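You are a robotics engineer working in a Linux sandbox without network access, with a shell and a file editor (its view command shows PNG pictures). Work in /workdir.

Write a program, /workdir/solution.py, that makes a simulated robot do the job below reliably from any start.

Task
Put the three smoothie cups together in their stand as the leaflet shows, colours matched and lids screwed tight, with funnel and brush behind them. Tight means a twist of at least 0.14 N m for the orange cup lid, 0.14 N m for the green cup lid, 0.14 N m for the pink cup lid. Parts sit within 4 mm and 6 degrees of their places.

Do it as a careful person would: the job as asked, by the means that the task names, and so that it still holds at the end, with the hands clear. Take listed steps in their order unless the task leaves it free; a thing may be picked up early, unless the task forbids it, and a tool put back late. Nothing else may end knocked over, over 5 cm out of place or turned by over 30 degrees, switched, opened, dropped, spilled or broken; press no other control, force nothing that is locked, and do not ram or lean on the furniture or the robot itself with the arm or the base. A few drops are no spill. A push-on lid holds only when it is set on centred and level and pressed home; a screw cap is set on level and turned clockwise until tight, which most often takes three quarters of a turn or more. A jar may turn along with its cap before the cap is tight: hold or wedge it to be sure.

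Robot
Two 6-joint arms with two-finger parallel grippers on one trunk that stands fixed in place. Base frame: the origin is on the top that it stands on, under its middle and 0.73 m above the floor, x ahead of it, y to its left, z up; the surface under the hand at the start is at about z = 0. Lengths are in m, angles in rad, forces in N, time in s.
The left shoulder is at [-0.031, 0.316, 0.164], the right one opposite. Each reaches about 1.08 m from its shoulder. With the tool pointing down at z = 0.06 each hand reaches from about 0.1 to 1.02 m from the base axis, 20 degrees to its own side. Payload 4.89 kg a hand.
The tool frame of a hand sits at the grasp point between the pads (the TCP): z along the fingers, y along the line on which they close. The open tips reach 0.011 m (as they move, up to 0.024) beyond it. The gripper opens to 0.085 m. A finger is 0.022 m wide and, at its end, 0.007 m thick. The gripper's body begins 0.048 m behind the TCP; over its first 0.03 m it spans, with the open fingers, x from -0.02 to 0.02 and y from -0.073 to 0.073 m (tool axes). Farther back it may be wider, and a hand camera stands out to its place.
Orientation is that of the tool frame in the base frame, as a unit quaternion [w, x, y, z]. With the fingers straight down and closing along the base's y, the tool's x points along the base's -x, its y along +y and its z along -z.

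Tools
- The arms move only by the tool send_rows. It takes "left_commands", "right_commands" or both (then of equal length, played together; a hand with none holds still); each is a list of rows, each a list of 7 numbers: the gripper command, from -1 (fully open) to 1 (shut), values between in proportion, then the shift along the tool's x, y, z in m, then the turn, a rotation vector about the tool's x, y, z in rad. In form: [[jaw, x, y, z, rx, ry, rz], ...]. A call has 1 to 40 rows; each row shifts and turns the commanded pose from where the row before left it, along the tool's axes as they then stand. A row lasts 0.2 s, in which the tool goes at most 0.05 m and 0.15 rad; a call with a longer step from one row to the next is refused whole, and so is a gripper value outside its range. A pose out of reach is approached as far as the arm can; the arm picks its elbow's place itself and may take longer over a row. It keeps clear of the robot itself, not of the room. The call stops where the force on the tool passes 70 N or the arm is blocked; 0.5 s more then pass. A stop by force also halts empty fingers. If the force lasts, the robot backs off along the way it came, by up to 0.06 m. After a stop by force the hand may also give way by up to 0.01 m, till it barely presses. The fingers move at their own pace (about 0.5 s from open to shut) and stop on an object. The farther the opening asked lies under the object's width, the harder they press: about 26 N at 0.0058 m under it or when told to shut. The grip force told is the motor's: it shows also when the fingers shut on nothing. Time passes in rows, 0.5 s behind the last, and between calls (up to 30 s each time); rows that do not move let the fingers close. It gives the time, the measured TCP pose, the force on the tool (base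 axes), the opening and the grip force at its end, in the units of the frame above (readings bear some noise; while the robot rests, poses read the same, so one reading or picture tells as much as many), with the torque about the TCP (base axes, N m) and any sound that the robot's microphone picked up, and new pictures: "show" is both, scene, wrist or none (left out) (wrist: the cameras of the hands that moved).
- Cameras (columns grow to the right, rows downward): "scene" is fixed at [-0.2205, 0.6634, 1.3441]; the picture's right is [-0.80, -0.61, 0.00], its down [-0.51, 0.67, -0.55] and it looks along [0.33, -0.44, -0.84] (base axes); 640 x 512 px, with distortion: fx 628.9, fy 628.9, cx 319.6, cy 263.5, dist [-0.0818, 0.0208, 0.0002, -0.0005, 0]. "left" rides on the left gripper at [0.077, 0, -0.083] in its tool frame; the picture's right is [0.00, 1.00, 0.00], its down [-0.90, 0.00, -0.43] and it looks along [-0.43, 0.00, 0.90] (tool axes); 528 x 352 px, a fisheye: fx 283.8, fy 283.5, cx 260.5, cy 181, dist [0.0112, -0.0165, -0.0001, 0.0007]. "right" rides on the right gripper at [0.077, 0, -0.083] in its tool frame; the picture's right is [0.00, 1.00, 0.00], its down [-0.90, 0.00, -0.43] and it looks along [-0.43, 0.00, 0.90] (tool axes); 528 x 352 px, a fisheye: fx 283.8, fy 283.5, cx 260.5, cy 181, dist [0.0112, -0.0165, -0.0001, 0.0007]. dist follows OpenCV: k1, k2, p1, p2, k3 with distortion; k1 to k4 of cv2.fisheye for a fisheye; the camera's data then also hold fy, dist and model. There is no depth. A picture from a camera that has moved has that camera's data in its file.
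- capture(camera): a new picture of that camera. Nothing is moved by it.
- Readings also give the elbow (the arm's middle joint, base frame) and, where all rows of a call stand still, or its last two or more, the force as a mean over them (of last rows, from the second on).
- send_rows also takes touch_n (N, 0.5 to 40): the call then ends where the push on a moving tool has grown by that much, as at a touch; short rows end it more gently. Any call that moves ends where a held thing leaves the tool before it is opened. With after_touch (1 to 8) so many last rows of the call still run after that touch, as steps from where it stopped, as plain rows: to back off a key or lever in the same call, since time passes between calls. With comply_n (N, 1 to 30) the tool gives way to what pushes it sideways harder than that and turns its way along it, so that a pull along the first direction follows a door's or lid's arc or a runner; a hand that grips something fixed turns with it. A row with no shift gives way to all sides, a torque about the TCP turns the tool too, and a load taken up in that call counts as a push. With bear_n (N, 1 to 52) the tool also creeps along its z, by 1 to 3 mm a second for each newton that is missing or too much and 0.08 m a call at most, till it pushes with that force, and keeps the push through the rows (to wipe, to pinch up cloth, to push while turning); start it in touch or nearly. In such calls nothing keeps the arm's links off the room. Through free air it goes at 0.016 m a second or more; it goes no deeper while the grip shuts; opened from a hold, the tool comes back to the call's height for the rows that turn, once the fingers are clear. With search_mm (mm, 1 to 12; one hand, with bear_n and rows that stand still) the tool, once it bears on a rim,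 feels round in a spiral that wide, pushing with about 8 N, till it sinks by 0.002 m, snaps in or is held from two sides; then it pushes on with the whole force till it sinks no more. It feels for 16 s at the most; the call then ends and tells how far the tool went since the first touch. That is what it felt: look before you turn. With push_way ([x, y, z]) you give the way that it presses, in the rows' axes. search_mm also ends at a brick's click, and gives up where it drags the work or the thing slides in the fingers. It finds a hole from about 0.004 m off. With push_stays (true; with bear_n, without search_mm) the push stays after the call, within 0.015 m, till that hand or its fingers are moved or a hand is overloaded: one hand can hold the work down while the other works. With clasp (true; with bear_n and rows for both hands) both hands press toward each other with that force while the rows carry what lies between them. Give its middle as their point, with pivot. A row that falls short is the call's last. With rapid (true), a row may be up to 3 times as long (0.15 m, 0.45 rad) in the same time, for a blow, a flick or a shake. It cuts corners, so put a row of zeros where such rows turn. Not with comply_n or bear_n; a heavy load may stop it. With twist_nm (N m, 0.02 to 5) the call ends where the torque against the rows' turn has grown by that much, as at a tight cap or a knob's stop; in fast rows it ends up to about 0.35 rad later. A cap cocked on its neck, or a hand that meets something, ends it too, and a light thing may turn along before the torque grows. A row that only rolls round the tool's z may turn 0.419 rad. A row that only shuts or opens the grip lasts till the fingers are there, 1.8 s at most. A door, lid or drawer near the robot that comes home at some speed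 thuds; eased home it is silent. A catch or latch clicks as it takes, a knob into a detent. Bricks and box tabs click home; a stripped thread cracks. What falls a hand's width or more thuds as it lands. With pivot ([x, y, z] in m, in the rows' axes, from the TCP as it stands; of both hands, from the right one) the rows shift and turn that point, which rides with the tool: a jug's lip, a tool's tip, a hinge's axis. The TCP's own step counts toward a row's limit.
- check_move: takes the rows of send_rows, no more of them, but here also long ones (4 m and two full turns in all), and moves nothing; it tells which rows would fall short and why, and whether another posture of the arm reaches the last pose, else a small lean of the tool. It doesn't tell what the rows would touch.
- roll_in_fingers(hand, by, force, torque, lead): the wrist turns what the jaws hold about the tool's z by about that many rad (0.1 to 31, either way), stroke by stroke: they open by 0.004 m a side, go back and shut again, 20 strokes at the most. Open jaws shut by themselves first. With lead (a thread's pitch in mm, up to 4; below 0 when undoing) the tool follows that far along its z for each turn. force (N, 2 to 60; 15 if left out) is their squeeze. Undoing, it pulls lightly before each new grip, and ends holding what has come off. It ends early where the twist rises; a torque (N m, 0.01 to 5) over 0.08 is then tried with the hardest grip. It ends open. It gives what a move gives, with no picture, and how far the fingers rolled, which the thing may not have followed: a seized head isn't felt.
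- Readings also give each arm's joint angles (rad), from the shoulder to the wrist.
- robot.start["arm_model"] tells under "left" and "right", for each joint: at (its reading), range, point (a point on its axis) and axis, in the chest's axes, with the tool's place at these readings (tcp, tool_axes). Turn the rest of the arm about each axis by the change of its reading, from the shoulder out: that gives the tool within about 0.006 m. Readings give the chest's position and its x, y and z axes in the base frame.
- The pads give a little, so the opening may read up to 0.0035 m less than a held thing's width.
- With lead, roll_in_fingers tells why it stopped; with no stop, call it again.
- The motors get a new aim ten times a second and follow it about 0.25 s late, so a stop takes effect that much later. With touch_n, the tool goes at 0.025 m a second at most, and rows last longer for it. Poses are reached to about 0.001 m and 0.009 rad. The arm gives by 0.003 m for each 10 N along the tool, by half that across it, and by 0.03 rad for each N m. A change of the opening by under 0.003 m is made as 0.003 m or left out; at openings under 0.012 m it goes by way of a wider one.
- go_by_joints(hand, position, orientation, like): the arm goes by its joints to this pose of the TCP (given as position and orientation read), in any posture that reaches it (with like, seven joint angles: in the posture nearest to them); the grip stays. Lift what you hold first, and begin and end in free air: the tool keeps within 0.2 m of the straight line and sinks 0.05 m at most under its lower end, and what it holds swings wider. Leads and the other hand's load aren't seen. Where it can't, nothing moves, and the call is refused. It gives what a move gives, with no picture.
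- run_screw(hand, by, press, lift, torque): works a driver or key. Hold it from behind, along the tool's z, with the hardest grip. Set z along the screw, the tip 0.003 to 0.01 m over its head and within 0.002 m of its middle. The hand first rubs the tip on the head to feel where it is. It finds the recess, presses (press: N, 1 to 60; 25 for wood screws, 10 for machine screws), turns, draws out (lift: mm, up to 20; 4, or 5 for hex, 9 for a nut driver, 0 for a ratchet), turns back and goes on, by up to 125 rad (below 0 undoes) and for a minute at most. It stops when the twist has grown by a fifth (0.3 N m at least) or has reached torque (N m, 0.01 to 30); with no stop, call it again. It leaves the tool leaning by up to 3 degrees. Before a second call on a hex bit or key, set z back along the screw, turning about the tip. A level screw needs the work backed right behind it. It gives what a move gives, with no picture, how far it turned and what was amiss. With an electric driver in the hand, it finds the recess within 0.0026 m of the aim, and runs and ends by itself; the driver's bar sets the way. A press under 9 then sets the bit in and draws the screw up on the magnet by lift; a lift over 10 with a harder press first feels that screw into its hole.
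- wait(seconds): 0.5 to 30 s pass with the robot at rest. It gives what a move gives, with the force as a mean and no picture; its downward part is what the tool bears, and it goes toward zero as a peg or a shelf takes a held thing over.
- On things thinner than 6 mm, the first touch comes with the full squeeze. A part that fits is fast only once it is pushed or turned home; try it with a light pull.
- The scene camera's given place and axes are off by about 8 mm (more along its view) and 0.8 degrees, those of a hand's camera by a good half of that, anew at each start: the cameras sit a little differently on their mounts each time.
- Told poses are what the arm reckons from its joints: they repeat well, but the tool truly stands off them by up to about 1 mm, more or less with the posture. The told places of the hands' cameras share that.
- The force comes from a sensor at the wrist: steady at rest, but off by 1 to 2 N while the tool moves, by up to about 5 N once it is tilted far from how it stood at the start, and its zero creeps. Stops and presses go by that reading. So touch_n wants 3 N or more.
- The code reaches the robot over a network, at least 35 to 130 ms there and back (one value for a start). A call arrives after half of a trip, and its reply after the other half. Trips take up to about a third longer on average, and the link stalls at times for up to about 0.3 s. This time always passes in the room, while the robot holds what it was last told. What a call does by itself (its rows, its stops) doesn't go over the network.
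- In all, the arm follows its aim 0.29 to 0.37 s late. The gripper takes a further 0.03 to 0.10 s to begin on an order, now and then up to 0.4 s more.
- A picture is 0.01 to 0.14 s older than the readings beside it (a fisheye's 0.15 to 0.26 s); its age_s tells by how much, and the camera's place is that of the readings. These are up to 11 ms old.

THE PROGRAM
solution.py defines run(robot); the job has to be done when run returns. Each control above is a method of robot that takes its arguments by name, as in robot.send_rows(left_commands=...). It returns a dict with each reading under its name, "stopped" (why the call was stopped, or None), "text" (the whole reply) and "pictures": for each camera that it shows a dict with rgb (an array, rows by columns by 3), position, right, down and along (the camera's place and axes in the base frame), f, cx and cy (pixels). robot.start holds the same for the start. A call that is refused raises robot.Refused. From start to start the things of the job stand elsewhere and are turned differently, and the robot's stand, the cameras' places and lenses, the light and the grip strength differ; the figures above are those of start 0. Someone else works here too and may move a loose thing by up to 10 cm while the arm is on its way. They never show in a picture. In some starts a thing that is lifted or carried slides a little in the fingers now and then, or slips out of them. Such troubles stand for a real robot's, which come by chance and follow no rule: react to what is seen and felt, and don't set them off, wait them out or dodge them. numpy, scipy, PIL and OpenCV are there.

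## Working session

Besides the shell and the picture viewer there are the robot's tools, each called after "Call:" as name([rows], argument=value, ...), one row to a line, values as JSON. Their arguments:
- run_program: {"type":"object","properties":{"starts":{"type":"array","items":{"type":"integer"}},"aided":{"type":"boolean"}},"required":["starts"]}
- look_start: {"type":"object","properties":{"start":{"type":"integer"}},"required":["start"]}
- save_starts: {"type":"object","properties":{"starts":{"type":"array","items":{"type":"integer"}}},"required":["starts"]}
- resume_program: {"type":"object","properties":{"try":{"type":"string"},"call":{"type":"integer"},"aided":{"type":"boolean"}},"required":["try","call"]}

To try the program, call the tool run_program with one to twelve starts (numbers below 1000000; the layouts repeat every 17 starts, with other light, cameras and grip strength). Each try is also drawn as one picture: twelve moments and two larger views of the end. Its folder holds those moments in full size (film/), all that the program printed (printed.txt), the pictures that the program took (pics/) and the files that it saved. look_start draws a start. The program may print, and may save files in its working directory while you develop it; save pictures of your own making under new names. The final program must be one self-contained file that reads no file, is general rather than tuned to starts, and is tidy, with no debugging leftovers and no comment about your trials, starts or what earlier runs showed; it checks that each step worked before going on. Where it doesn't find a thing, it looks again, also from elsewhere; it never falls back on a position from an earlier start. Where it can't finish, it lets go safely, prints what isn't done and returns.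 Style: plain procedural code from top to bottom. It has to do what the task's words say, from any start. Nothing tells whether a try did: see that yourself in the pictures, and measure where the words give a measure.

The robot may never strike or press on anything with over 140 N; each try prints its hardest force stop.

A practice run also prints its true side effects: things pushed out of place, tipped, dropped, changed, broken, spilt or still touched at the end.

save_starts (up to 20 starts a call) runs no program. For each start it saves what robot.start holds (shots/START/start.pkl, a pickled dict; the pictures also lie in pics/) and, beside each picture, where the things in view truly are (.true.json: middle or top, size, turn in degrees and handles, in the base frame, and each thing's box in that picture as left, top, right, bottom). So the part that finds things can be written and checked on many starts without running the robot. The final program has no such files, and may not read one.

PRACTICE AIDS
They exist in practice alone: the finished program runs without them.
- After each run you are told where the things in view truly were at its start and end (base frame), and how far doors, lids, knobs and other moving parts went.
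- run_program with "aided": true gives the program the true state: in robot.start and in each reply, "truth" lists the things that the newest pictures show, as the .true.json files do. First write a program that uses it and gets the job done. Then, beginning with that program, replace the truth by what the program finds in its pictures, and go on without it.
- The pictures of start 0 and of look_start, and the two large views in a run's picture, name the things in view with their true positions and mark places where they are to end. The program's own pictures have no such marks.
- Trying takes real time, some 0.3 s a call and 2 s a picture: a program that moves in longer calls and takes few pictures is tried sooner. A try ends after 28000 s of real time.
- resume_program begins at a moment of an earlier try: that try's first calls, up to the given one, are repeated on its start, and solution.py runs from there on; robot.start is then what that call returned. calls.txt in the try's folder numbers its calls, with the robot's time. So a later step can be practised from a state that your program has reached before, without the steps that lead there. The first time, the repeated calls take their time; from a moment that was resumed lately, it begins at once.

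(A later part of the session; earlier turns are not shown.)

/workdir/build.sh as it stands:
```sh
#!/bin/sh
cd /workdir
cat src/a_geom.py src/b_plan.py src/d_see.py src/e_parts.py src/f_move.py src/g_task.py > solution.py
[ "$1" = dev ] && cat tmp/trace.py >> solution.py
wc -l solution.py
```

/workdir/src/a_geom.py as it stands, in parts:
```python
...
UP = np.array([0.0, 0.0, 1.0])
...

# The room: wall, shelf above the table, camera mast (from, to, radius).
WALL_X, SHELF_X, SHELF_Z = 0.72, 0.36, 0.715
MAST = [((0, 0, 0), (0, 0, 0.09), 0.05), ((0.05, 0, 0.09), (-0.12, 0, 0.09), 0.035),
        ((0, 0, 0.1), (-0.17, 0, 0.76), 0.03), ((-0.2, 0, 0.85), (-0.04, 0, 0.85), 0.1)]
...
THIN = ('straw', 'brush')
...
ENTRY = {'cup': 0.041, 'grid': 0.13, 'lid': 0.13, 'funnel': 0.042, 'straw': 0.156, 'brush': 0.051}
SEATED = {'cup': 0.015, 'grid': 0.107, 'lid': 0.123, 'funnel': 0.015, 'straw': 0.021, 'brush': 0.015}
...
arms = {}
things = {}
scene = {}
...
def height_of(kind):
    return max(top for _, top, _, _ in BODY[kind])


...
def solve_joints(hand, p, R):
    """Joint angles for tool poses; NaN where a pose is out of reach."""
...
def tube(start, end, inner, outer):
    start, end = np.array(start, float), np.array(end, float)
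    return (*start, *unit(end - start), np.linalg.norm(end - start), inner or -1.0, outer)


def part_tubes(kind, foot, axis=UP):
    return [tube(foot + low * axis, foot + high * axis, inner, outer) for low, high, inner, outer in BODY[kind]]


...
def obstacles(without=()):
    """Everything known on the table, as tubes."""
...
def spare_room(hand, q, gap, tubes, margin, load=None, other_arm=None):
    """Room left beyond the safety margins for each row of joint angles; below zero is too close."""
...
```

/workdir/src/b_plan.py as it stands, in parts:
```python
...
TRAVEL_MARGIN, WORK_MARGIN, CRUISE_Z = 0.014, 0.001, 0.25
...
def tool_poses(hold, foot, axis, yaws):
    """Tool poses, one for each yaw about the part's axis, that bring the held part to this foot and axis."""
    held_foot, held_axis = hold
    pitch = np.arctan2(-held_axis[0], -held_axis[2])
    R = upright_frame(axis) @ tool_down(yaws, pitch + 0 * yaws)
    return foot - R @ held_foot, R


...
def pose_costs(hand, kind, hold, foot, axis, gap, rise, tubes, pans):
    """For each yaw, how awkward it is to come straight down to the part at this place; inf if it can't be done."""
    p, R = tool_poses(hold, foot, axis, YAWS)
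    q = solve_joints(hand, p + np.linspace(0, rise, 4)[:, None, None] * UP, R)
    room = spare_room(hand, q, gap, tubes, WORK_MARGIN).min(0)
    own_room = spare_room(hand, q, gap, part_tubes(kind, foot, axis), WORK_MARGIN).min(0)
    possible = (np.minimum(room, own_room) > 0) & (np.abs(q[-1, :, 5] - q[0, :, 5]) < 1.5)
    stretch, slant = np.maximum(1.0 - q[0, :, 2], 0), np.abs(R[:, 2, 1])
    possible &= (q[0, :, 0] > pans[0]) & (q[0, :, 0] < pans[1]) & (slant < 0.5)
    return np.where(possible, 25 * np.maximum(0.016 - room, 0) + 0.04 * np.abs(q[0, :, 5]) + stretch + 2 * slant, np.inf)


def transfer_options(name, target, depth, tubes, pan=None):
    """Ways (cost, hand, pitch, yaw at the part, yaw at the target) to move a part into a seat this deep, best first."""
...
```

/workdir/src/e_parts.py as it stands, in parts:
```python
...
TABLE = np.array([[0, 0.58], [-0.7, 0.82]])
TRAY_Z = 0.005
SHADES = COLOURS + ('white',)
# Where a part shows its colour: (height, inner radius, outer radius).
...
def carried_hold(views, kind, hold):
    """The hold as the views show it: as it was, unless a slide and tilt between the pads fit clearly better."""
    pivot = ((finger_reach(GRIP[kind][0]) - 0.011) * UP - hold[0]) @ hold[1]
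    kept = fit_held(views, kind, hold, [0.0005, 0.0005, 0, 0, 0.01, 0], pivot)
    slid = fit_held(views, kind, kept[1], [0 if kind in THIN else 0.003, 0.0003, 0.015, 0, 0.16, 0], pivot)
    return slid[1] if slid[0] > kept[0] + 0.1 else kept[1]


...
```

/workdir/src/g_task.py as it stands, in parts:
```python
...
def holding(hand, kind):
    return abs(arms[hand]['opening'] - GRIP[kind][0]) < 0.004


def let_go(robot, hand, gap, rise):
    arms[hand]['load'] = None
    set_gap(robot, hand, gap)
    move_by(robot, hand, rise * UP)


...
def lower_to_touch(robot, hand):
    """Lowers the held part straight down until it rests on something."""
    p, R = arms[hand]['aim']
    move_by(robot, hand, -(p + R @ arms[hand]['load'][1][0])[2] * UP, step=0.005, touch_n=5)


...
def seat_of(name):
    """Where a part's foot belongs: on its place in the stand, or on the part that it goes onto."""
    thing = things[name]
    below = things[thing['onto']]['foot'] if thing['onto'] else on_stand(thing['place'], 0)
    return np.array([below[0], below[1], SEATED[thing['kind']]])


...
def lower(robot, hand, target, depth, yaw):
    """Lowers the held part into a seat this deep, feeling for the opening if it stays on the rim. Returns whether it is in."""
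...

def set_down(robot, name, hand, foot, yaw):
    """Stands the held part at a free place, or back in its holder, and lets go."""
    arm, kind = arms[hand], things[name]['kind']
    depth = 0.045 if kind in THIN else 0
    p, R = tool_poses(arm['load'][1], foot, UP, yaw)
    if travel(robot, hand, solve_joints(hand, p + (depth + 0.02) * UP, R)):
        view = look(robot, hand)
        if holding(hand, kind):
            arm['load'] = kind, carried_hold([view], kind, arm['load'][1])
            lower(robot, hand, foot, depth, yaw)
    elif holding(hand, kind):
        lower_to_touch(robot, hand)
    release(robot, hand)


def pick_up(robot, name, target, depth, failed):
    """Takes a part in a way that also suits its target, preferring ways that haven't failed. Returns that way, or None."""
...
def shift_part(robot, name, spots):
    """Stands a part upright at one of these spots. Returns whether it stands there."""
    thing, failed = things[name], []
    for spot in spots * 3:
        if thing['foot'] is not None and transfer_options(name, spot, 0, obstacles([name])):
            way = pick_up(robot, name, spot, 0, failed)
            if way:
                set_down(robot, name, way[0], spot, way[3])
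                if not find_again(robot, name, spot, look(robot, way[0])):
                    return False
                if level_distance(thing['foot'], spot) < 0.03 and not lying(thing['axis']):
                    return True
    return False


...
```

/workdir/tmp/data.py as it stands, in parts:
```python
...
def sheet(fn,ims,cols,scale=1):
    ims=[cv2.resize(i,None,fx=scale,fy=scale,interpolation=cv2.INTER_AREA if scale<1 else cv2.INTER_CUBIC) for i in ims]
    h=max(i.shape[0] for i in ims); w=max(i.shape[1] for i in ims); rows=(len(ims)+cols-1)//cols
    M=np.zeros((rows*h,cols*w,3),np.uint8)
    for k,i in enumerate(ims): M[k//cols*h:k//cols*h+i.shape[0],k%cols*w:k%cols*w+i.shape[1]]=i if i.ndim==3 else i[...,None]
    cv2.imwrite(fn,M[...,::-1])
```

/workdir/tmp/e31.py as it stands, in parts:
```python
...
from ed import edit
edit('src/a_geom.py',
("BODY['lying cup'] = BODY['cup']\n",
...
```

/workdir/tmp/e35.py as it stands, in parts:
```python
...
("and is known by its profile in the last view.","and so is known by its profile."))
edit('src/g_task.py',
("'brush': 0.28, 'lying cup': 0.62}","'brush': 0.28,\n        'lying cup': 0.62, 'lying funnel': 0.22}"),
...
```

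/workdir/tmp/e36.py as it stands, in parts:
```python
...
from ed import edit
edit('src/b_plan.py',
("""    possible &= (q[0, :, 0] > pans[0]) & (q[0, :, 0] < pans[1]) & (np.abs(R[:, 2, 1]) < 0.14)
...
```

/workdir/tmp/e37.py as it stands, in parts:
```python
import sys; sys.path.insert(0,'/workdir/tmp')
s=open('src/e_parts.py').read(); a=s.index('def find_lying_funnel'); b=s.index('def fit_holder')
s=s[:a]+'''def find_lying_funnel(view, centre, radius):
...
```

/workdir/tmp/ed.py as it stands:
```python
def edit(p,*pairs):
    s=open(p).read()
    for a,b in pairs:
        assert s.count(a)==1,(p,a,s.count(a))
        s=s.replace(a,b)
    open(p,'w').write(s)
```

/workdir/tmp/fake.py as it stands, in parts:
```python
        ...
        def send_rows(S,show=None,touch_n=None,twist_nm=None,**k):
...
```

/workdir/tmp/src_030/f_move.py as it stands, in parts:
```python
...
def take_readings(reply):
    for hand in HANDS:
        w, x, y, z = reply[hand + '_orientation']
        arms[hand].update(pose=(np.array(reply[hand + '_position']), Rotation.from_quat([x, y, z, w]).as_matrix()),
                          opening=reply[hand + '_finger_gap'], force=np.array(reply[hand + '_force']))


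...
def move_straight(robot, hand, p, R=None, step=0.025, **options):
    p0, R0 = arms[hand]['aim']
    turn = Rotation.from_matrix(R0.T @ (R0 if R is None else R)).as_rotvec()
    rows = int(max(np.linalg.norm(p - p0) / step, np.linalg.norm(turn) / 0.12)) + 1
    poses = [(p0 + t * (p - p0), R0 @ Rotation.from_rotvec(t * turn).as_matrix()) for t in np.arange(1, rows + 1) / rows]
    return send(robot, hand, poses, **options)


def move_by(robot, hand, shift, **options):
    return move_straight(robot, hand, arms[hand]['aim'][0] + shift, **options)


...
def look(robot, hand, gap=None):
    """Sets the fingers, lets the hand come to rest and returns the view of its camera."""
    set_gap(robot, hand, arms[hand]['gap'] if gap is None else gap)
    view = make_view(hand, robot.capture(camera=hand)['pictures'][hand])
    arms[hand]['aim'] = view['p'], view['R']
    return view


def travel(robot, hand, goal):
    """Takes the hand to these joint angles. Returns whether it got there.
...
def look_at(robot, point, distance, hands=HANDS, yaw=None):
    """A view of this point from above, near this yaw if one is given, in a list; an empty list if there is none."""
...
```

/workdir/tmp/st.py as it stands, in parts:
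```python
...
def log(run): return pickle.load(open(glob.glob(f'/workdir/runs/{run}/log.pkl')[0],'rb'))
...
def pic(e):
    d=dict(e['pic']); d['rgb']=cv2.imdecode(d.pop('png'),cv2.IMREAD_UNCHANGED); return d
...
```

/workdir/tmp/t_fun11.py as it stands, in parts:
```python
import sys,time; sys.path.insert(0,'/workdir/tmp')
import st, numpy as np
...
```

```bash
cd /workdir && show(){ grep -v "^ *\(travel\|look_at\|look_for\|fit \|find_part.* 0.012 -> (0,\|find_lying_cup.* 0.012 -> (0,\)" runs/$1/trace.txt | grep -B$4 -A$3 -m1 "$2" | cut -c1-190 | sed 's/^ *//; s/stopped in row/SR/' ; }; show 034_start150 "#112 " 12 10; echo =====; show 034_start139 "find_again green" 4 8;  echo =====; show 034_start149 "search_mm" 22 14
```

```text
#106 t215 l x2  at [0.4033, 0.4155, 0.1683] err [-1.1, 0.2, 0.6] F [0.2, 0.0, 0.8] gap 0.0852  
VIEW 28
find_part (view28) green cup [0.4044 0.4153 0.0050] 0.012 -> (0.400,[0.4036 0.4143 0.0050])  0.1s
find_part (view28) orange cup [0.4056 0.5034 0.0050] 0.012 -> (0.219,[0.4082 0.5075 0.0000])  0.1s
find_part (view28) second grid [0.3037 0.4935 0.0050] 0.012 -> (0.641,[0.3037 0.4943 0.0050])  0.1s
#108 t217 l x1  at [0.4041, 0.4142, 0.1673] err [0.5, -0.1, -0.4] F [-0.1, 0.3, 0.7] gap 0.0852  
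#109 t220 l x11 touch_n at [0.4038, 0.4143, 0.1149] err [0.2, -0.0, 0.2] F [-0.2, 0.0, 0.6] gap 0.0852  
#110 t221 l x2  at [0.4036, 0.4143, 0.1157] err [-0.0, -0.0, 1.0] F [-1.5, -0.1, 3.7] gap 0.0656  
VIEW 29
fit_held (view29) cup ([-0.0005 0.0000 0.1107],[0.0044 -0.0002 -1.0000]) (0.004,0.004,0,0,0,0) 0 ((0.228,-0.039,0.005,0.000,0.000,1.000,0.045),(0.228,-0.039,0.005,0.000,0.000,1.000,0.003
#112 t222 l x2  at [0.4037, 0.414, 0.1447] err [0.1, -0.3, -1.0] F [-0.2, -0.1, -0.4] gap 0.0000 SR 2 (left hand): the held thing left the tool; the commanded pose is now the
#113 t224 l x2  at [0.4037, 0.414, 0.1449] err [0.0, 0.0, 0.2] F [-0.2, -0.3, 0.0] gap 0.0852  
#114 t225 l x3  at [0.4036, 0.4141, 0.1976] err [-0.1, 0.1, -0.1] F [0.2, -0.2, 0.2] gap 0.0852  
#115 t226 l x2  at [0.4037, 0.4142, 0.1975] err [0.0, 0.2, -0.2] F [0.1, -0.1, 0.5] gap 0.0852  
VIEW 30
find_again green cup [0.4036 0.4143 0.0050] view30
find_part (view30) green cup [0.4036 0.4143 0.0050] 0.130 -> (0.418,[0.4041 0.4131 0.0050])  0.2s
find_again  -> True  0.2s
take  -> False  0.7s
plan_transfer green cup [0.2323 0.1880 0.0150] 0.026 ((left,0,0.785)) -> ((left,0,1.047,5.236),M)  0.4s
take green cup left 0 1.047
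#117 t228 l x3  at [0.4041, 0.4132, 0.1682] err [-0.0, 0.1, 0.5] F [-0.2, -0.2, 0.6] gap 0.0852  
#118 t230 l x2  at [0.4041, 0.4132, 0.168] err [-0.0, 0.1, 0.3] F [-0.3, -0.2, 0.3] gap 0.0852  
=====
seat_part  -> left  10.2s
seat_part green cup
plan_transfer green cup [0.2631 -0.0001 0.0150] 0.026 () -> ((left,0,5.760,5.498),M)  0.6s
take green cup left 0 5.760
#137 t271 l x18  at [0.4048, 0.2152, 0.1686] err [0.1, -0.0, 0.9] F [0.0, 0.2, 0.8] gap 0.0781  
#138 t272 l x2  at [0.4048, 0.2151, 0.1687] err [0.1, -0.1, 1.0] F [-0.2, -0.1, 0.4] gap 0.0851  
VIEW 35
find_part (view35) green cup [0.4047 0.2152 0.0050] 0.012 -> (0.007,[0.4023 0.2076 0.0050])  0.1s
find_again green cup [0.4047 0.2152 0.0050] view35
find_part (view35) green cup [0.4047 0.2152 0.0050] 0.130 -> (0.382,[0.3574 0.2012 0.0050])  0.2s
find_again  -> True  0.2s
take  -> False  1.7s
plan_transfer green cup [0.2631 -0.0001 0.0150] 0.026 () -> ((left,0,6.021,5.498),M)  0.5s
=====
fit_held (view54) lid ([-0.0044 0.0005 0.0437],[0.1425 -0.0005 -0.9898]) (0.003,0.000,0.015,0,0.160,0) 0.032 -> (0.573,([-0.0039 0.0005 0.0431],[0.1387 -0.0005 -0.9903]))  0.1s
carried_hold (view54) lid ([-0.0046 0.0003 0.0437],[0.1500 -0.0005 -0.9887]) -> ([-0.0044 0.0005 0.0437],[0.1425 -0.0005 -0.9898])  0.2s
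#213 t370 r x3  at [0.3089, 0.171, 0.1934] err [0.2, 1.1, -0.5] F [-0.6, -0.5, 0.0] gap 0.0432  
#214 t371 r x2  at [0.3082, 0.1702, 0.1935] err [-0.5, 0.3, -0.4] F [-0.2, -0.2, 0.3] gap 0.0432  
VIEW 55
refit_stand (view54,view55) -> True  0.3s
refit_seated (view54,view55) orange cup -> True  0.1s
fit_held (view54,view55) lid ([-0.0044 0.0005 0.0437],[0.1425 -0.0005 -0.9898]) (0.001,0.001,0,0,0.010,0) 0.032 -> (0.573,([-0.0042 0.0005 0.0438],[0.1371 -0.0005 -0.9906]))  0.1s
fit_held (view54,view55) lid ([-0.0042 0.0005 0.0438],[0.1371 -0.0005 -0.9906]) (0.003,0.000,0.015,0,0.160,0) 0.032 -> (0.520,([-0.0039 0.0005 0.0431],[0.1417 -0.0005 -0.9899]))  0.2s
carried_hold (view54,view55) lid ([-0.0044 0.0005 0.0437],[0.1425 -0.0005 -0.9898]) -> ([-0.0042 0.0005 0.0438],[0.1371 -0.0005 -0.9906])  0.3s
lower right [0.3098 0.1701 0.1230] 0.007 1.047
#216 t373 r x1  at [0.3116, 0.1717, 0.1818] err [0.4, 0.2, -0.1] F [-0.4, -0.4, 0.0] gap 0.0432  
#217 t374 r x5 touch_n at [0.3117, 0.1724, 0.174] err [0.5, 0.9, 13.1] F [-0.4, -0.2, 1.2] gap 0.0432 SR 4 (right hand): the force on the tool changed by as much as was ask
#218 t375 r x3 touch_n at [0.3115, 0.1726, 0.1739] err [-0.2, 0.2, 13.0] F [-0.3, -0.3, 2.1] gap 0.0428 SR 3 (right hand): the force on the tool changed by as much as was a
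#219 t393 r x3 bear_n,search_mm,push_way at [0.3093, 0.1761, 0.1729] err [-2.2, 3.5, -1.0] F [-1.9, -1.3, 8.2] gap 0.0428  
#220 t394 r x3 touch_n at [0.3092, 0.1757, 0.1729] err [-0.1, -0.4, 12.0] F [-0.8, -0.4, 2.6] gap 0.0428 SR 3 (right hand): the force on the tool changed by as much as was 
#221 t395 r x1  at [0.3092, 0.1756, 0.194] err [0.0, -0.1, 0.1] F [-0.1, -0.2, -0.5] gap 0.0428  
lower  -> False  0.1s
view_seat orange lid right 1.047
#222 t396 r x3  at [0.2499, 0.2076, 0.2586] err [-0.6, 1.1, -0.3] F [0.0, -0.5, -0.2] gap 0.0428  
#223 t397 r x2  at [0.2501, 0.2072, 0.2584] err [-0.4, 0.7, -0.5] F [-0.1, 0.2, -0.3] gap 0.0428  
VIEW 56
refit_stand (view56) -> True  0.2s
refit_seated (view56) orange cup -> True  0.1s
view_seat  -> view56  0.3s
fit_held (view56) lid ([-0.0042 0.0005 0.0438],[0.1371 -0.0005 -0.9906]) (0.001,0.001,0,0,0.010,0) 0.032 -> (0.411,([-0.0036 0.0002 0.0438],[0.1335 -0.0005 -0.9910]))  0.0s
fit_held (view56) lid ([-0.0036 0.0002 0.0438],[0.1335 -0.0005 -0.9910]) (0.003,0.000,0.015,0,0.160,0) 0.032 -> (0.647,([-0.0011 0.0003 0.0436],[0.0244 -0.0005 -0.9997]))  0.1s
carried_hold (view56) lid ([-0.0042 0.0005 0.0438],[0.1371 -0.0005 -0.9906]) -> ([-0.0011 0.0003 0.0436],[0.0244 -0.0005 -0.9997])  0.1s
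#225 t399 r x3  at [0.3096, 0.169, 0.1937] err [-0.0, -0.4, 0.1] F [-0.4, 0.1, 0.0] gap 0.0428  
#226 t400 r x2  at [0.3094, 0.1693, 0.1939] err [-0.2, -0.1, 0.3] F [-0.5, 0.0, 0.2] gap 0.0428  
VIEW 57
refit_stand (view56,view57) -> True  0.3s
refit_seated (view56,view57) orange cup -> True  0.1s
fit_held (view56,view57) lid ([-0.0011 0.0003 0.0436],[0.0244 -0.0005 -0.9997]) (0.001,0.001,0,0,0.010,0) 0.032 -> (0.651,([-0.0012 0.0004 0.0436],[0.0283 -0.0005 -0.9996]))  0.1s
fit_held (view56,view57) lid ([-0.0012 0.0004 0.0436],[0.0283 -0.0005 -0.9996]) (0.003,0.000,0.015,0,0.160,0) 0.032 -> (0.634,([-0.0013 0.0004 0.0436],[0.0324 -0.0005 -0.9995]))  0.2s
carried_hold (view56,view57) lid ([-0.0011 0.0003 0.0436],[0.0244 -0.0005 -0.9997]) -> ([-0.0012 0.0004 0.0436],[0.0283 -0.0005 -0.9996])  0.3s
lower right [0.3088 0.1702 0.1230] 0.007 1.047
```

```bash
cd /workdir && cat > tmp/e38.py <<'E'
import sys; sys.path.insert(0,'/workdir/tmp')
from ed import edit
edit('src/b_plan.py',
("""    own_room = spare_room(hand, q, gap, part_tubes(kind, foot, axis), WORK_MARGIN).min(0)
""","""    tray = tube([foot[0], foot[1], 0], [foot[0], foot[1], TRAY_Z], 0, 0.2)
    own_room = spare_room(hand, q, gap, [tray, *part_tubes(kind, foot, axis)], WORK_MARGIN).min(0)
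"""))
edit('src/e_parts.py',("TRAY_Z = 0.005\n",""))
edit('src/a_geom.py',("""# The room: wall, shelf above the table, camera mast (from, to, radius).
WALL_X, SHELF_X, SHELF_Z = 0.72, 0.36, 0.715
""","""# The room: wall, shelf above the table, trays, camera mast (from, to, radius).
WALL_X, SHELF_X, SHELF_Z, TRAY_Z = 0.72, 0.36, 0.715, 0.005
"""))
edit('src/g_task.py',
("""    move_by(robot, hand, -(p + R @ arms[hand]['load'][1][0])[2] * UP, step=0.005, touch_n=5)
""","""    move_by(robot, hand, -((p + R @ arms[hand]['load'][1][0])[2] + 0.01) * UP, step=0.005, touch_n=5)
"""),
("""    depth = 0.045 if kind in THIN else 0
    p, R = tool_poses(arm['load'][1], foot, UP, yaw)
    if travel(robot, hand, solve_joints(hand, p + (depth + 0.02) * UP, R)):
        view = look(robot, hand)
        if holding(hand, kind):
            arm['load'] = kind, carried_hold([view], kind, arm['load'][1])
            lower(robot, hand, foot, depth, yaw)
    elif holding(hand, kind):
        lower_to_touch(robot, hand)
""","""    above = foot + (set_down_depth(kind) + 0.02) * UP
    if travel(robot, hand, solve_joints(hand, *tool_poses(arm['load'][1], above, UP, yaw))):
        view = look(robot, hand)
        if holding(hand, kind):
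            arm['load'] = kind, carried_hold([view], kind, arm['load'][1])
            move_straight(robot, hand, *tool_poses(arm['load'][1], above, UP, yaw))
            if kind in THIN:
                lower(robot, hand, foot, set_down_depth(kind), yaw)
    if holding(hand, kind):
        lower_to_touch(robot, hand)
"""),
("""def set_down(robot""","""def set_down_depth(kind):
    \"\"\"How far a part sinks into its holder, or how far its foot may hang lower than it is thought to.\"\"\"
    return height_of('holder') if kind in THIN else 0.012


def set_down(robot"""),
("""    thing, failed = things[name], []
    for spot in spots * 3:
        if thing['foot'] is not None and transfer_options(name, spot, 0, obstacles([name])):
            way = pick_up(robot, name, spot, 0, failed)
""","""    thing, failed, depth = things[name], [], set_down_depth(things[name]['kind'])
    for spot in spots * 3:
        if thing['foot'] is not None and transfer_options(name, spot, depth, obstacles([name])):
            way = pick_up(robot, name, spot, depth, failed)
"""))
E
python3 tmp/e38.py; export OMP_NUM_THREADS=1; python3 tmp/t_fun11.py | tail -10 | cut -c1-150; grep -n -A6 "take orange straw" runs/034_start140/trace.txt | cut -c1-120 | head -8
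```

```text
all left  0.50:0/5 -0.50:0/9 0.60:0/5 -0.60:0/9 0.75:0/5 -0.75:0/8 1.00:0/2 -1.00:0/5 1.25:1/0 -1.25:1/1 1.50:0/0 -1.50:0/0
all right  0.50:0/8 -0.50:0/7 0.60:0/8 -0.60:0/7 0.75:0/7 -0.75:0/5 1.00:0/2 -1.00:0/3 1.25:0/0 -1.25:0/0 1.50:0/0 -1.50:0/0
no grid left  0.50:0/5 -0.50:0/9 0.60:0/5 -0.60:0/9 0.75:0/5 -0.75:0/8 1.00:0/2 -1.00:0/5 1.25:1/0 -1.25:1/1 1.50:0/0 -1.50:0/0
no grid right  0.50:0/8 -0.50:0/7 0.60:0/8 -0.60:0/7 0.75:0/7 -0.75:0/5 1.00:0/2 -1.00:0/3 1.25:0/0 -1.25:0/0 1.50:0/0 -1.50:0/0
none left  0.50:0/7 -0.50:0/11 0.60:0/6 -0.60:0/11 0.75:0/6 -0.75:0/12 1.00:0/5 -1.00:0/12 1.25:1/0 -1.25:1/9 1.50:0/0 -1.50:0/0
none right  0.50:0/9 -0.50:0/7 0.60:0/9 -0.60:0/7 0.75:0/8 -0.75:0/6 1.00:0/8 -1.00:0/6 1.25:0/0 -1.25:0/0 1.50:0/0 -1.50:0/0
[0.247, 0.473, 0.029]  7 5 5 5 1 0 0 0 2 7 9 9
[0.25, 0.3, 0.028]  9 9 7 3 0 0 2 7 7 9 9 9
[0.33, 0.35, 0.028]  9 6 5 5 3 1 2 7 7 9 9 9
[0.27, 0.16, 0.028]  9 9 8 7 5 5 7 7 7 9 9 9
993:  take orange straw right 0 0.785
994-    travel right [0.8925 -0.1392 1.9968 1.8576 1.5708 0.1071]
995-      #382 t651 r x11  at [0.2176, -0.0115, 0.232] err [0.2, -0.2, 0.0] F [0.5, 0.2, 0.5] gap 0.0332  
996-    travel  -> True  0.0s
997-    #383 t652 r x2  at [0.2178, -0.0114, 0.232] err [0.4, -0.1, 0.0] F [0.8, -0.1, 0.2] gap 0.0332  
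998-    VIEW 84
999-    find_part (view84) orange straw [0.2174 -0.0113 0.0050] 0.012 -> (0.696,[0.2178 -0.0112 0.0050])  0.1s
```

```bash
cd /workdir && OMP_NUM_THREADS=1 python3 tmp/resume.py 034_start140 84 "w=pick_up(robot,'orange straw',seat_of('orange straw'),0.135,[]);;move_by(robot,'right',np.array([0.01,0.04,0.05]));;let_go(robot,'right',0.033,0.05);;v=look(robot,'right');;near=arms['right']['pose'][0]*[1,1,0];;[look_at(robot,near,0.32,yaw=y) for y in (None,1.5)];;look_at(robot,near+[0.1,0,0],0.32)"
```

```text
1632 solution.py
```

Call:
resume_program(try="034_start140", call=384, aided=true)

```text
start 140: the program ran to its end; ended at 686 s after 25 calls; force stops 0; side effects: none; picture: runs/035_start140/film.png
truly, at the start (base frame, m): smoothie cup stand middle [0.259, 0.213, 0.026], turned -97.0 degrees; orange smoothie cup middle [0.402, 0.544, 0.063], turned -89.0 degrees; mixing grid middle [0.3, 0.652, 0.021], turned -89.0 degrees; orange smoothie straw middle [0.218, -0.012, 0.091], turned -90.0 degrees; green smoothie cup middle [0.405, 0.444, 0.063], turned -89.0 degrees; mixing grid middle [0.222, 0.526, 0.021], turned -33.0 degrees; green smoothie straw middle [0.218, -0.152, 0.091], turned -90.0 degrees; pink smoothie cup middle [0.4, 0.644, 0.063], turned -89.0 degrees; mixing grid middle [0.303, 0.522, 0.021], turned -89.0 degrees; pink smoothie straw middle [0.218, -0.082, 0.091], turned -90.0 degrees; filling funnel middle [0.288, 0.435, 0.032], turned -3.0 degrees; straw brush middle [0.218, -0.222, 0.082], turned -90.0 degrees; orange cup lid middle [0.323, -0.222, 0.024], turned -90.0 degrees; green cup lid middle [0.323, -0.012, 0.024], turned -90.0 degrees; pink cup lid middle [0.373, -0.117, 0.024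], turned -90.0 degrees; smoothie cup parts tray middle [0.327, 0.543, 0.005], turned -89.0 degrees
truly, at the end (base frame, m): smoothie cup stand middle [0.259, 0.214, 0.026], turned -97.0 degrees; orange smoothie cup middle [0.253, 0.306, 0.073], turned -84.0 degrees; mixing grid middle [0.253, 0.306, 0.123], turned -144.0 degrees; orange smoothie straw middle [0.228, 0.029, 0.091], turned -90.0 degrees; green smoothie cup middle [0.243, 0.216, 0.073], turned -177.0 degrees; mixing grid middle [0.233, 0.126, 0.123], turned -30.0 degrees; green smoothie straw middle [0.218, -0.152, 0.091], turned -90.0 degrees; pink smoothie cup middle [0.233, 0.127, 0.073], turned -174.0 degrees; mixing grid middle [0.243, 0.216, 0.123], turned -57.0 degrees; pink smoothie straw middle [0.218, -0.082, 0.091], turned -90.0 degrees; filling funnel middle [0.316, 0.252, 0.042], turned -17.0 degrees; straw brush middle [0.307, 0.163, 0.092], turned -15.0 degrees; orange cup lid middle [0.253, 0.306, 0.137], turned -132.0 degrees; green cup lid middle [0.243, 0.216, 0.137], turned -164.0 degrees; pink cup lid middle [0.233, 0.127, 0.137], turned -145.0 degrees; smoothie cup leaflet middle [0.596, 0.219, 0.133], turned -87.0 degrees
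t 686 calls 25 views 6
```

```bash
cd /workdir && grep -n -A6 "take brush" runs/034_start141/trace.txt | cut -c1-120 | head -7; cat > tmp/t_sheet.py <<'E'
import sys; sys.path.insert(0,'/workdir/tmp')
import st, numpy as np, cv2
run=sys.argv[1]; L=st.log(run); ns=[int(x) for x in sys.argv[3:]]
for n in ns: print(n,[{k:v for k,v in t.items() if k in('centre','tilt','yaw')} for t in L[n]['truth'] if sys.argv[2] in t['name']])
ims=[st.pic(L[n])['rgb'] for n in ns]
while len(ims)%2: ims.append(0*ims[0])
cv2.imwrite('tmp/sheet.png',np.vstack([np.hstack(ims[i:i+2]) for i in range(0,len(ims),2)])[...,::-1])
E
python3 tmp/t_sheet.py 035_start140 "orange smoothie straw" 2 3 4 5
```

```text
168:  take brush right -0.600 0.262
169-    travel right [-0.1088 -0.5463 2.2651 1.1511 1.7768 -0.3104]
170-      #60 t136 r x22  at [0.1929, -0.3505, 0.2175] err [0.7, -1.0, 1.7] F [-0.2, -0.3, -0.2] gap 0.0335  
171-    travel  -> True  0.0s
172-    #61 t137 r x2  at [0.1929, -0.3504, 0.2175] err [0.7, -0.9, 1.7] F [-0.4, -0.1, 0.0] gap 0.0335  
173-    VIEW 17
174-    find_part (view17) brush [0.1846 -0.3515 0.0050] 0.012 -> (0.641,[0.1852 -0.3516 0.0000])  0.1s
2 [{'centre': [0.228, 0.029, 0.091], 'yaw': -90.0, 'tilt': 0}]
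3 [{'centre': [0.228, 0.029, 0.091], 'yaw': -90.0, 'tilt': 0}]
4 [{'centre': [0.228, 0.029, 0.091], 'yaw': -90.0, 'tilt': 0}]
5 [{'centre': [0.228, 0.029, 0.091], 'yaw': -90.0, 'tilt': 0}]
```

View /workdir/tmp/sheet.png

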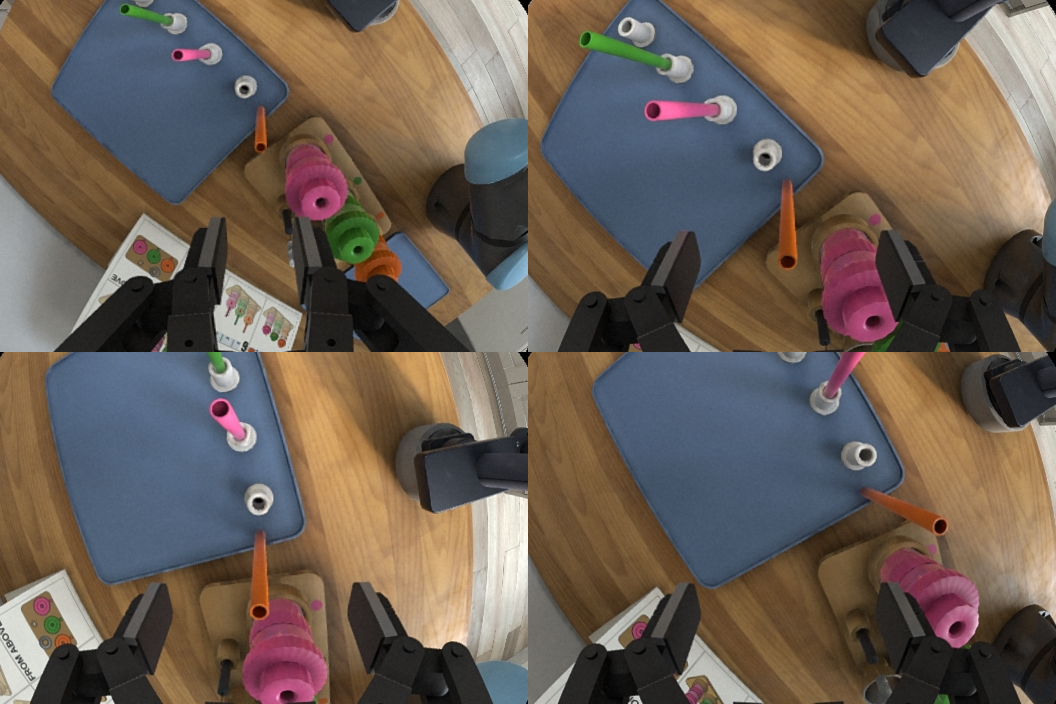

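```bash
cd /workdir && cat > tmp/drop.txt <<'E'
w=pick_up(robot,NAME,seat_of(NAME),ENTRY[things[NAME]['kind']]-SEATED[things[NAME]['kind']],[]);;move_by(robot,'right',np.array([0,0,0.05]));;p,R=arms['right']['aim'];;d=R.T@np.array(WAY);;take_readings(robot.send_rows(right_commands=[[1 if i<2 else 0.2,*d,0,0,0] for i in range(6)]));;arms['right'].update(aim=arms['right']['pose'],load=None,gap=0.033);;let_go(robot,'right',0.033,0.05);;v=look(robot,'right');;near=arms['right']['pose'][0]*[1,1,0];;scene['floor']=0.13;;[look_at(robot,near,0.32,yaw=y) for y in (None,1.5)];;look_at(robot,near+[0.1,0,0],0.32)
E
OMP_NUM_THREADS=1 python3 tmp/resume.py 034_start140 84 "NAME='orange straw';;WAY=[0.022,-0.004,0];;$(cat tmp/drop.txt)"
```

```text
1632 solution.py
```

Call:
resume_program(try="034_start140", call=384, aided=true)

```text
start 140: the program ran to its end; ended at 687 s after 26 calls; force stops 0; side effects: none; picture: runs/036_start140/film.png
truly, at the start (base frame, m): smoothie cup stand middle [0.259, 0.213, 0.026], turned -97.0 degrees; orange smoothie cup middle [0.402, 0.544, 0.063], turned -89.0 degrees; mixing grid middle [0.3, 0.652, 0.021], turned -89.0 degrees; orange smoothie straw middle [0.218, -0.012, 0.091], turned -90.0 degrees; green smoothie cup middle [0.405, 0.444, 0.063], turned -89.0 degrees; mixing grid middle [0.222, 0.526, 0.021], turned -33.0 degrees; green smoothie straw middle [0.218, -0.152, 0.091], turned -90.0 degrees; pink smoothie cup middle [0.4, 0.644, 0.063], turned -89.0 degrees; mixing grid middle [0.303, 0.522, 0.021], turned -89.0 degrees; pink smoothie straw middle [0.218, -0.082, 0.091], turned -90.0 degrees; filling funnel middle [0.288, 0.435, 0.032], turned -3.0 degrees; straw brush middle [0.218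, -0.222, 0.082], turned -90.0 degrees; orange cup lid middle [0.323, -0.222, 0.024], turned -90.0 degrees; green cup lid middle [0.323, -0.012, 0.024], turned -90.0 degrees; pink cup lid middle [0.373, -0.117, 0.024], turned -90.0 degrees; smoothie cup parts tray middle [0.327, 0.543, 0.005], turned -89.0 degrees
truly, at the end (base frame, m): smoothie cup stand middle [0.259, 0.214, 0.026], turned -97.0 degrees; orange smoothie cup middle [0.253, 0.306, 0.073], turned -84.0 degrees; orange smoothie straw middle [0.36, -0.045, 0.011], turned -105.0 degrees; green smoothie cup middle [0.243, 0.216, 0.073], turned -177.0 degrees; green smoothie straw middle [0.218, -0.152, 0.091], turned -90.0 degrees; pink smoothie cup middle [0.233, 0.127, 0.073], turned -174.0 degrees; pink smoothie straw middle [0.218, -0.082, 0.091], turned -90.0 degrees; filling funnel middle [0.316, 0.252, 0.042], turned -17.0 degrees; straw brush middle [0.307, 0.163, 0.092], turned -15.0 degrees; orange cup lid middle [0.253, 0.306, 0.137], turned -132.0 degrees; green cup lid middle [0.243, 0.216, 0.137], turned -164.0 degrees; pink cup lid middle [0.233, 0.127, 0.137], turned -145.0 degrees; smoothie cup leaflet middle [0.596, 0.219, 0.133], turned -87.0 degrees; juicing machine parts tray middle [0.568, 0.518, 0.745], turned 90.0 degrees; juicing bowl middle [0.494, 0.453, 0.788], turned 90.0 degrees; smoothie cup parts tray middle [0.327, 0.543, 0.005], turned -89.0 degrees
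t 687 calls 26 views 6
```

```bash
cd /workdir && OMP_NUM_THREADS=1 python3 tmp/resume.py 034_start141 17 "NAME='brush';;WAY=[0.008,0.024,0];;$(cat tmp/drop.txt)"
```

```text
1632 solution.py
```

Call:
resume_program(try="034_start141", call=62, aided=true)

```text
start 141: the program ran to its end; ended at 172 s after 26 calls; force stops 0; side effects: none; picture: runs/037_start141/film.png
truly, at the start (base frame, m): smoothie cup stand middle [0.257, 0.092, 0.026], turned -84.0 degrees; orange smoothie cup middle [0.355, 0.415, 0.063], turned -90.0 degrees; mixing grid middle [0.255, 0.525, 0.021], turned -90.0 degrees; orange smoothie straw middle [0.192, -0.142, 0.091], turned -92.0 degrees; green smoothie cup middle [0.336, 0.332, 0.063], turned -176.0 degrees; mixing grid middle [0.098, 0.258, 0.016], turned -168.0 degrees; green smoothie straw middle [0.187, -0.282, 0.091], turned -92.0 degrees; pink smoothie cup middle [0.355, 0.515, 0.063], turned -90.0 degrees; mixing grid middle [0.255, 0.395, 0.021], turned -90.0 degrees; pink smoothie straw middle [0.189, -0.212, 0.091], turned -92.0 degrees; filling funnel middle [0.2, 0.315, 0.032], turned -90.0 degrees; straw brush middle [0.184, -0.352, 0.082], turned -92.0 degrees; orange cup lid middle [0.285, -0.341, 0.024], turned 4.0 degrees; green cup lid middle [0.297, -0.146, 0.024], turned -92.0 degrees; pink cup lid middle [0.343, -0.253, 0.024], turned -92.0 degrees; smoothie cup parts tray middle [0.28, 0.415, 0.005], turned -90.0 degrees
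truly, at the end (base frame, m): smoothie cup stand middle [0.257, 0.092, 0.026], turned -84.0 degrees; orange smoothie cup middle [0.355, 0.415, 0.063], turned -90.0 degrees; mixing grid middle [0.255, 0.525, 0.021], turned -90.0 degrees; orange smoothie straw middle [0.192, -0.142, 0.091], turned -92.0 degrees; green smoothie cup middle [0.336, 0.332, 0.063], turned -176.0 degrees; mixing grid middle [0.098, 0.258, 0.016], turned -168.0 degrees; green smoothie straw middle [0.187, -0.282, 0.091], turned -92.0 degrees; pink smoothie cup middle [0.355, 0.515, 0.063], turned -90.0 degrees; mixing grid middle [0.255, 0.395, 0.021], turned -90.0 degrees; pink smoothie straw middle [0.19, -0.212, 0.091], turned -92.0 degrees; filling funnel middle [0.305, 0.143, 0.042], turned -89.0 degrees; straw brush middle [0.2, -0.307, 0.082], turned -89.0 degrees; orange cup lid middle [0.285, -0.341, 0.024], turned 4.0 degrees; green cup lid middle [0.297, -0.146, 0.024], turned -92.0 degrees; pink cup lid middle [0.343, -0.253, 0.024], turned -92.0 degrees; juicing machine parts tray middle [0.518, 0.418, 0.745], turned 90.0 degrees
t 172 calls 26 views 6
```

```bash
cd /workdir && python3 tmp/t_sheet.py 036_start140 "orange smoothie straw" 2 3 && cp tmp/sheet.png tmp/s1.png && python3 tmp/t_sheet.py 037_start141 "brush" 2 3 && python3 -c "
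import cv2,numpy as np
cv2.imwrite('tmp/sheet.png',np.vstack([cv2.imread('tmp/s1.png'),cv2.imread('tmp/sheet.png')]))"
```

```text
2 [{'centre': [0.36, -0.045, 0.011], 'yaw': -105.0, 'tilt': 90}]
3 [{'centre': [0.36, -0.045, 0.011], 'yaw': -105.0, 'tilt': 90}]
2 [{'centre': [0.2, -0.307, 0.082], 'yaw': -89.0, 'tilt': 1}]
3 [{'centre': [0.2, -0.307, 0.082], 'yaw': -89.0, 'tilt': 0}]
```

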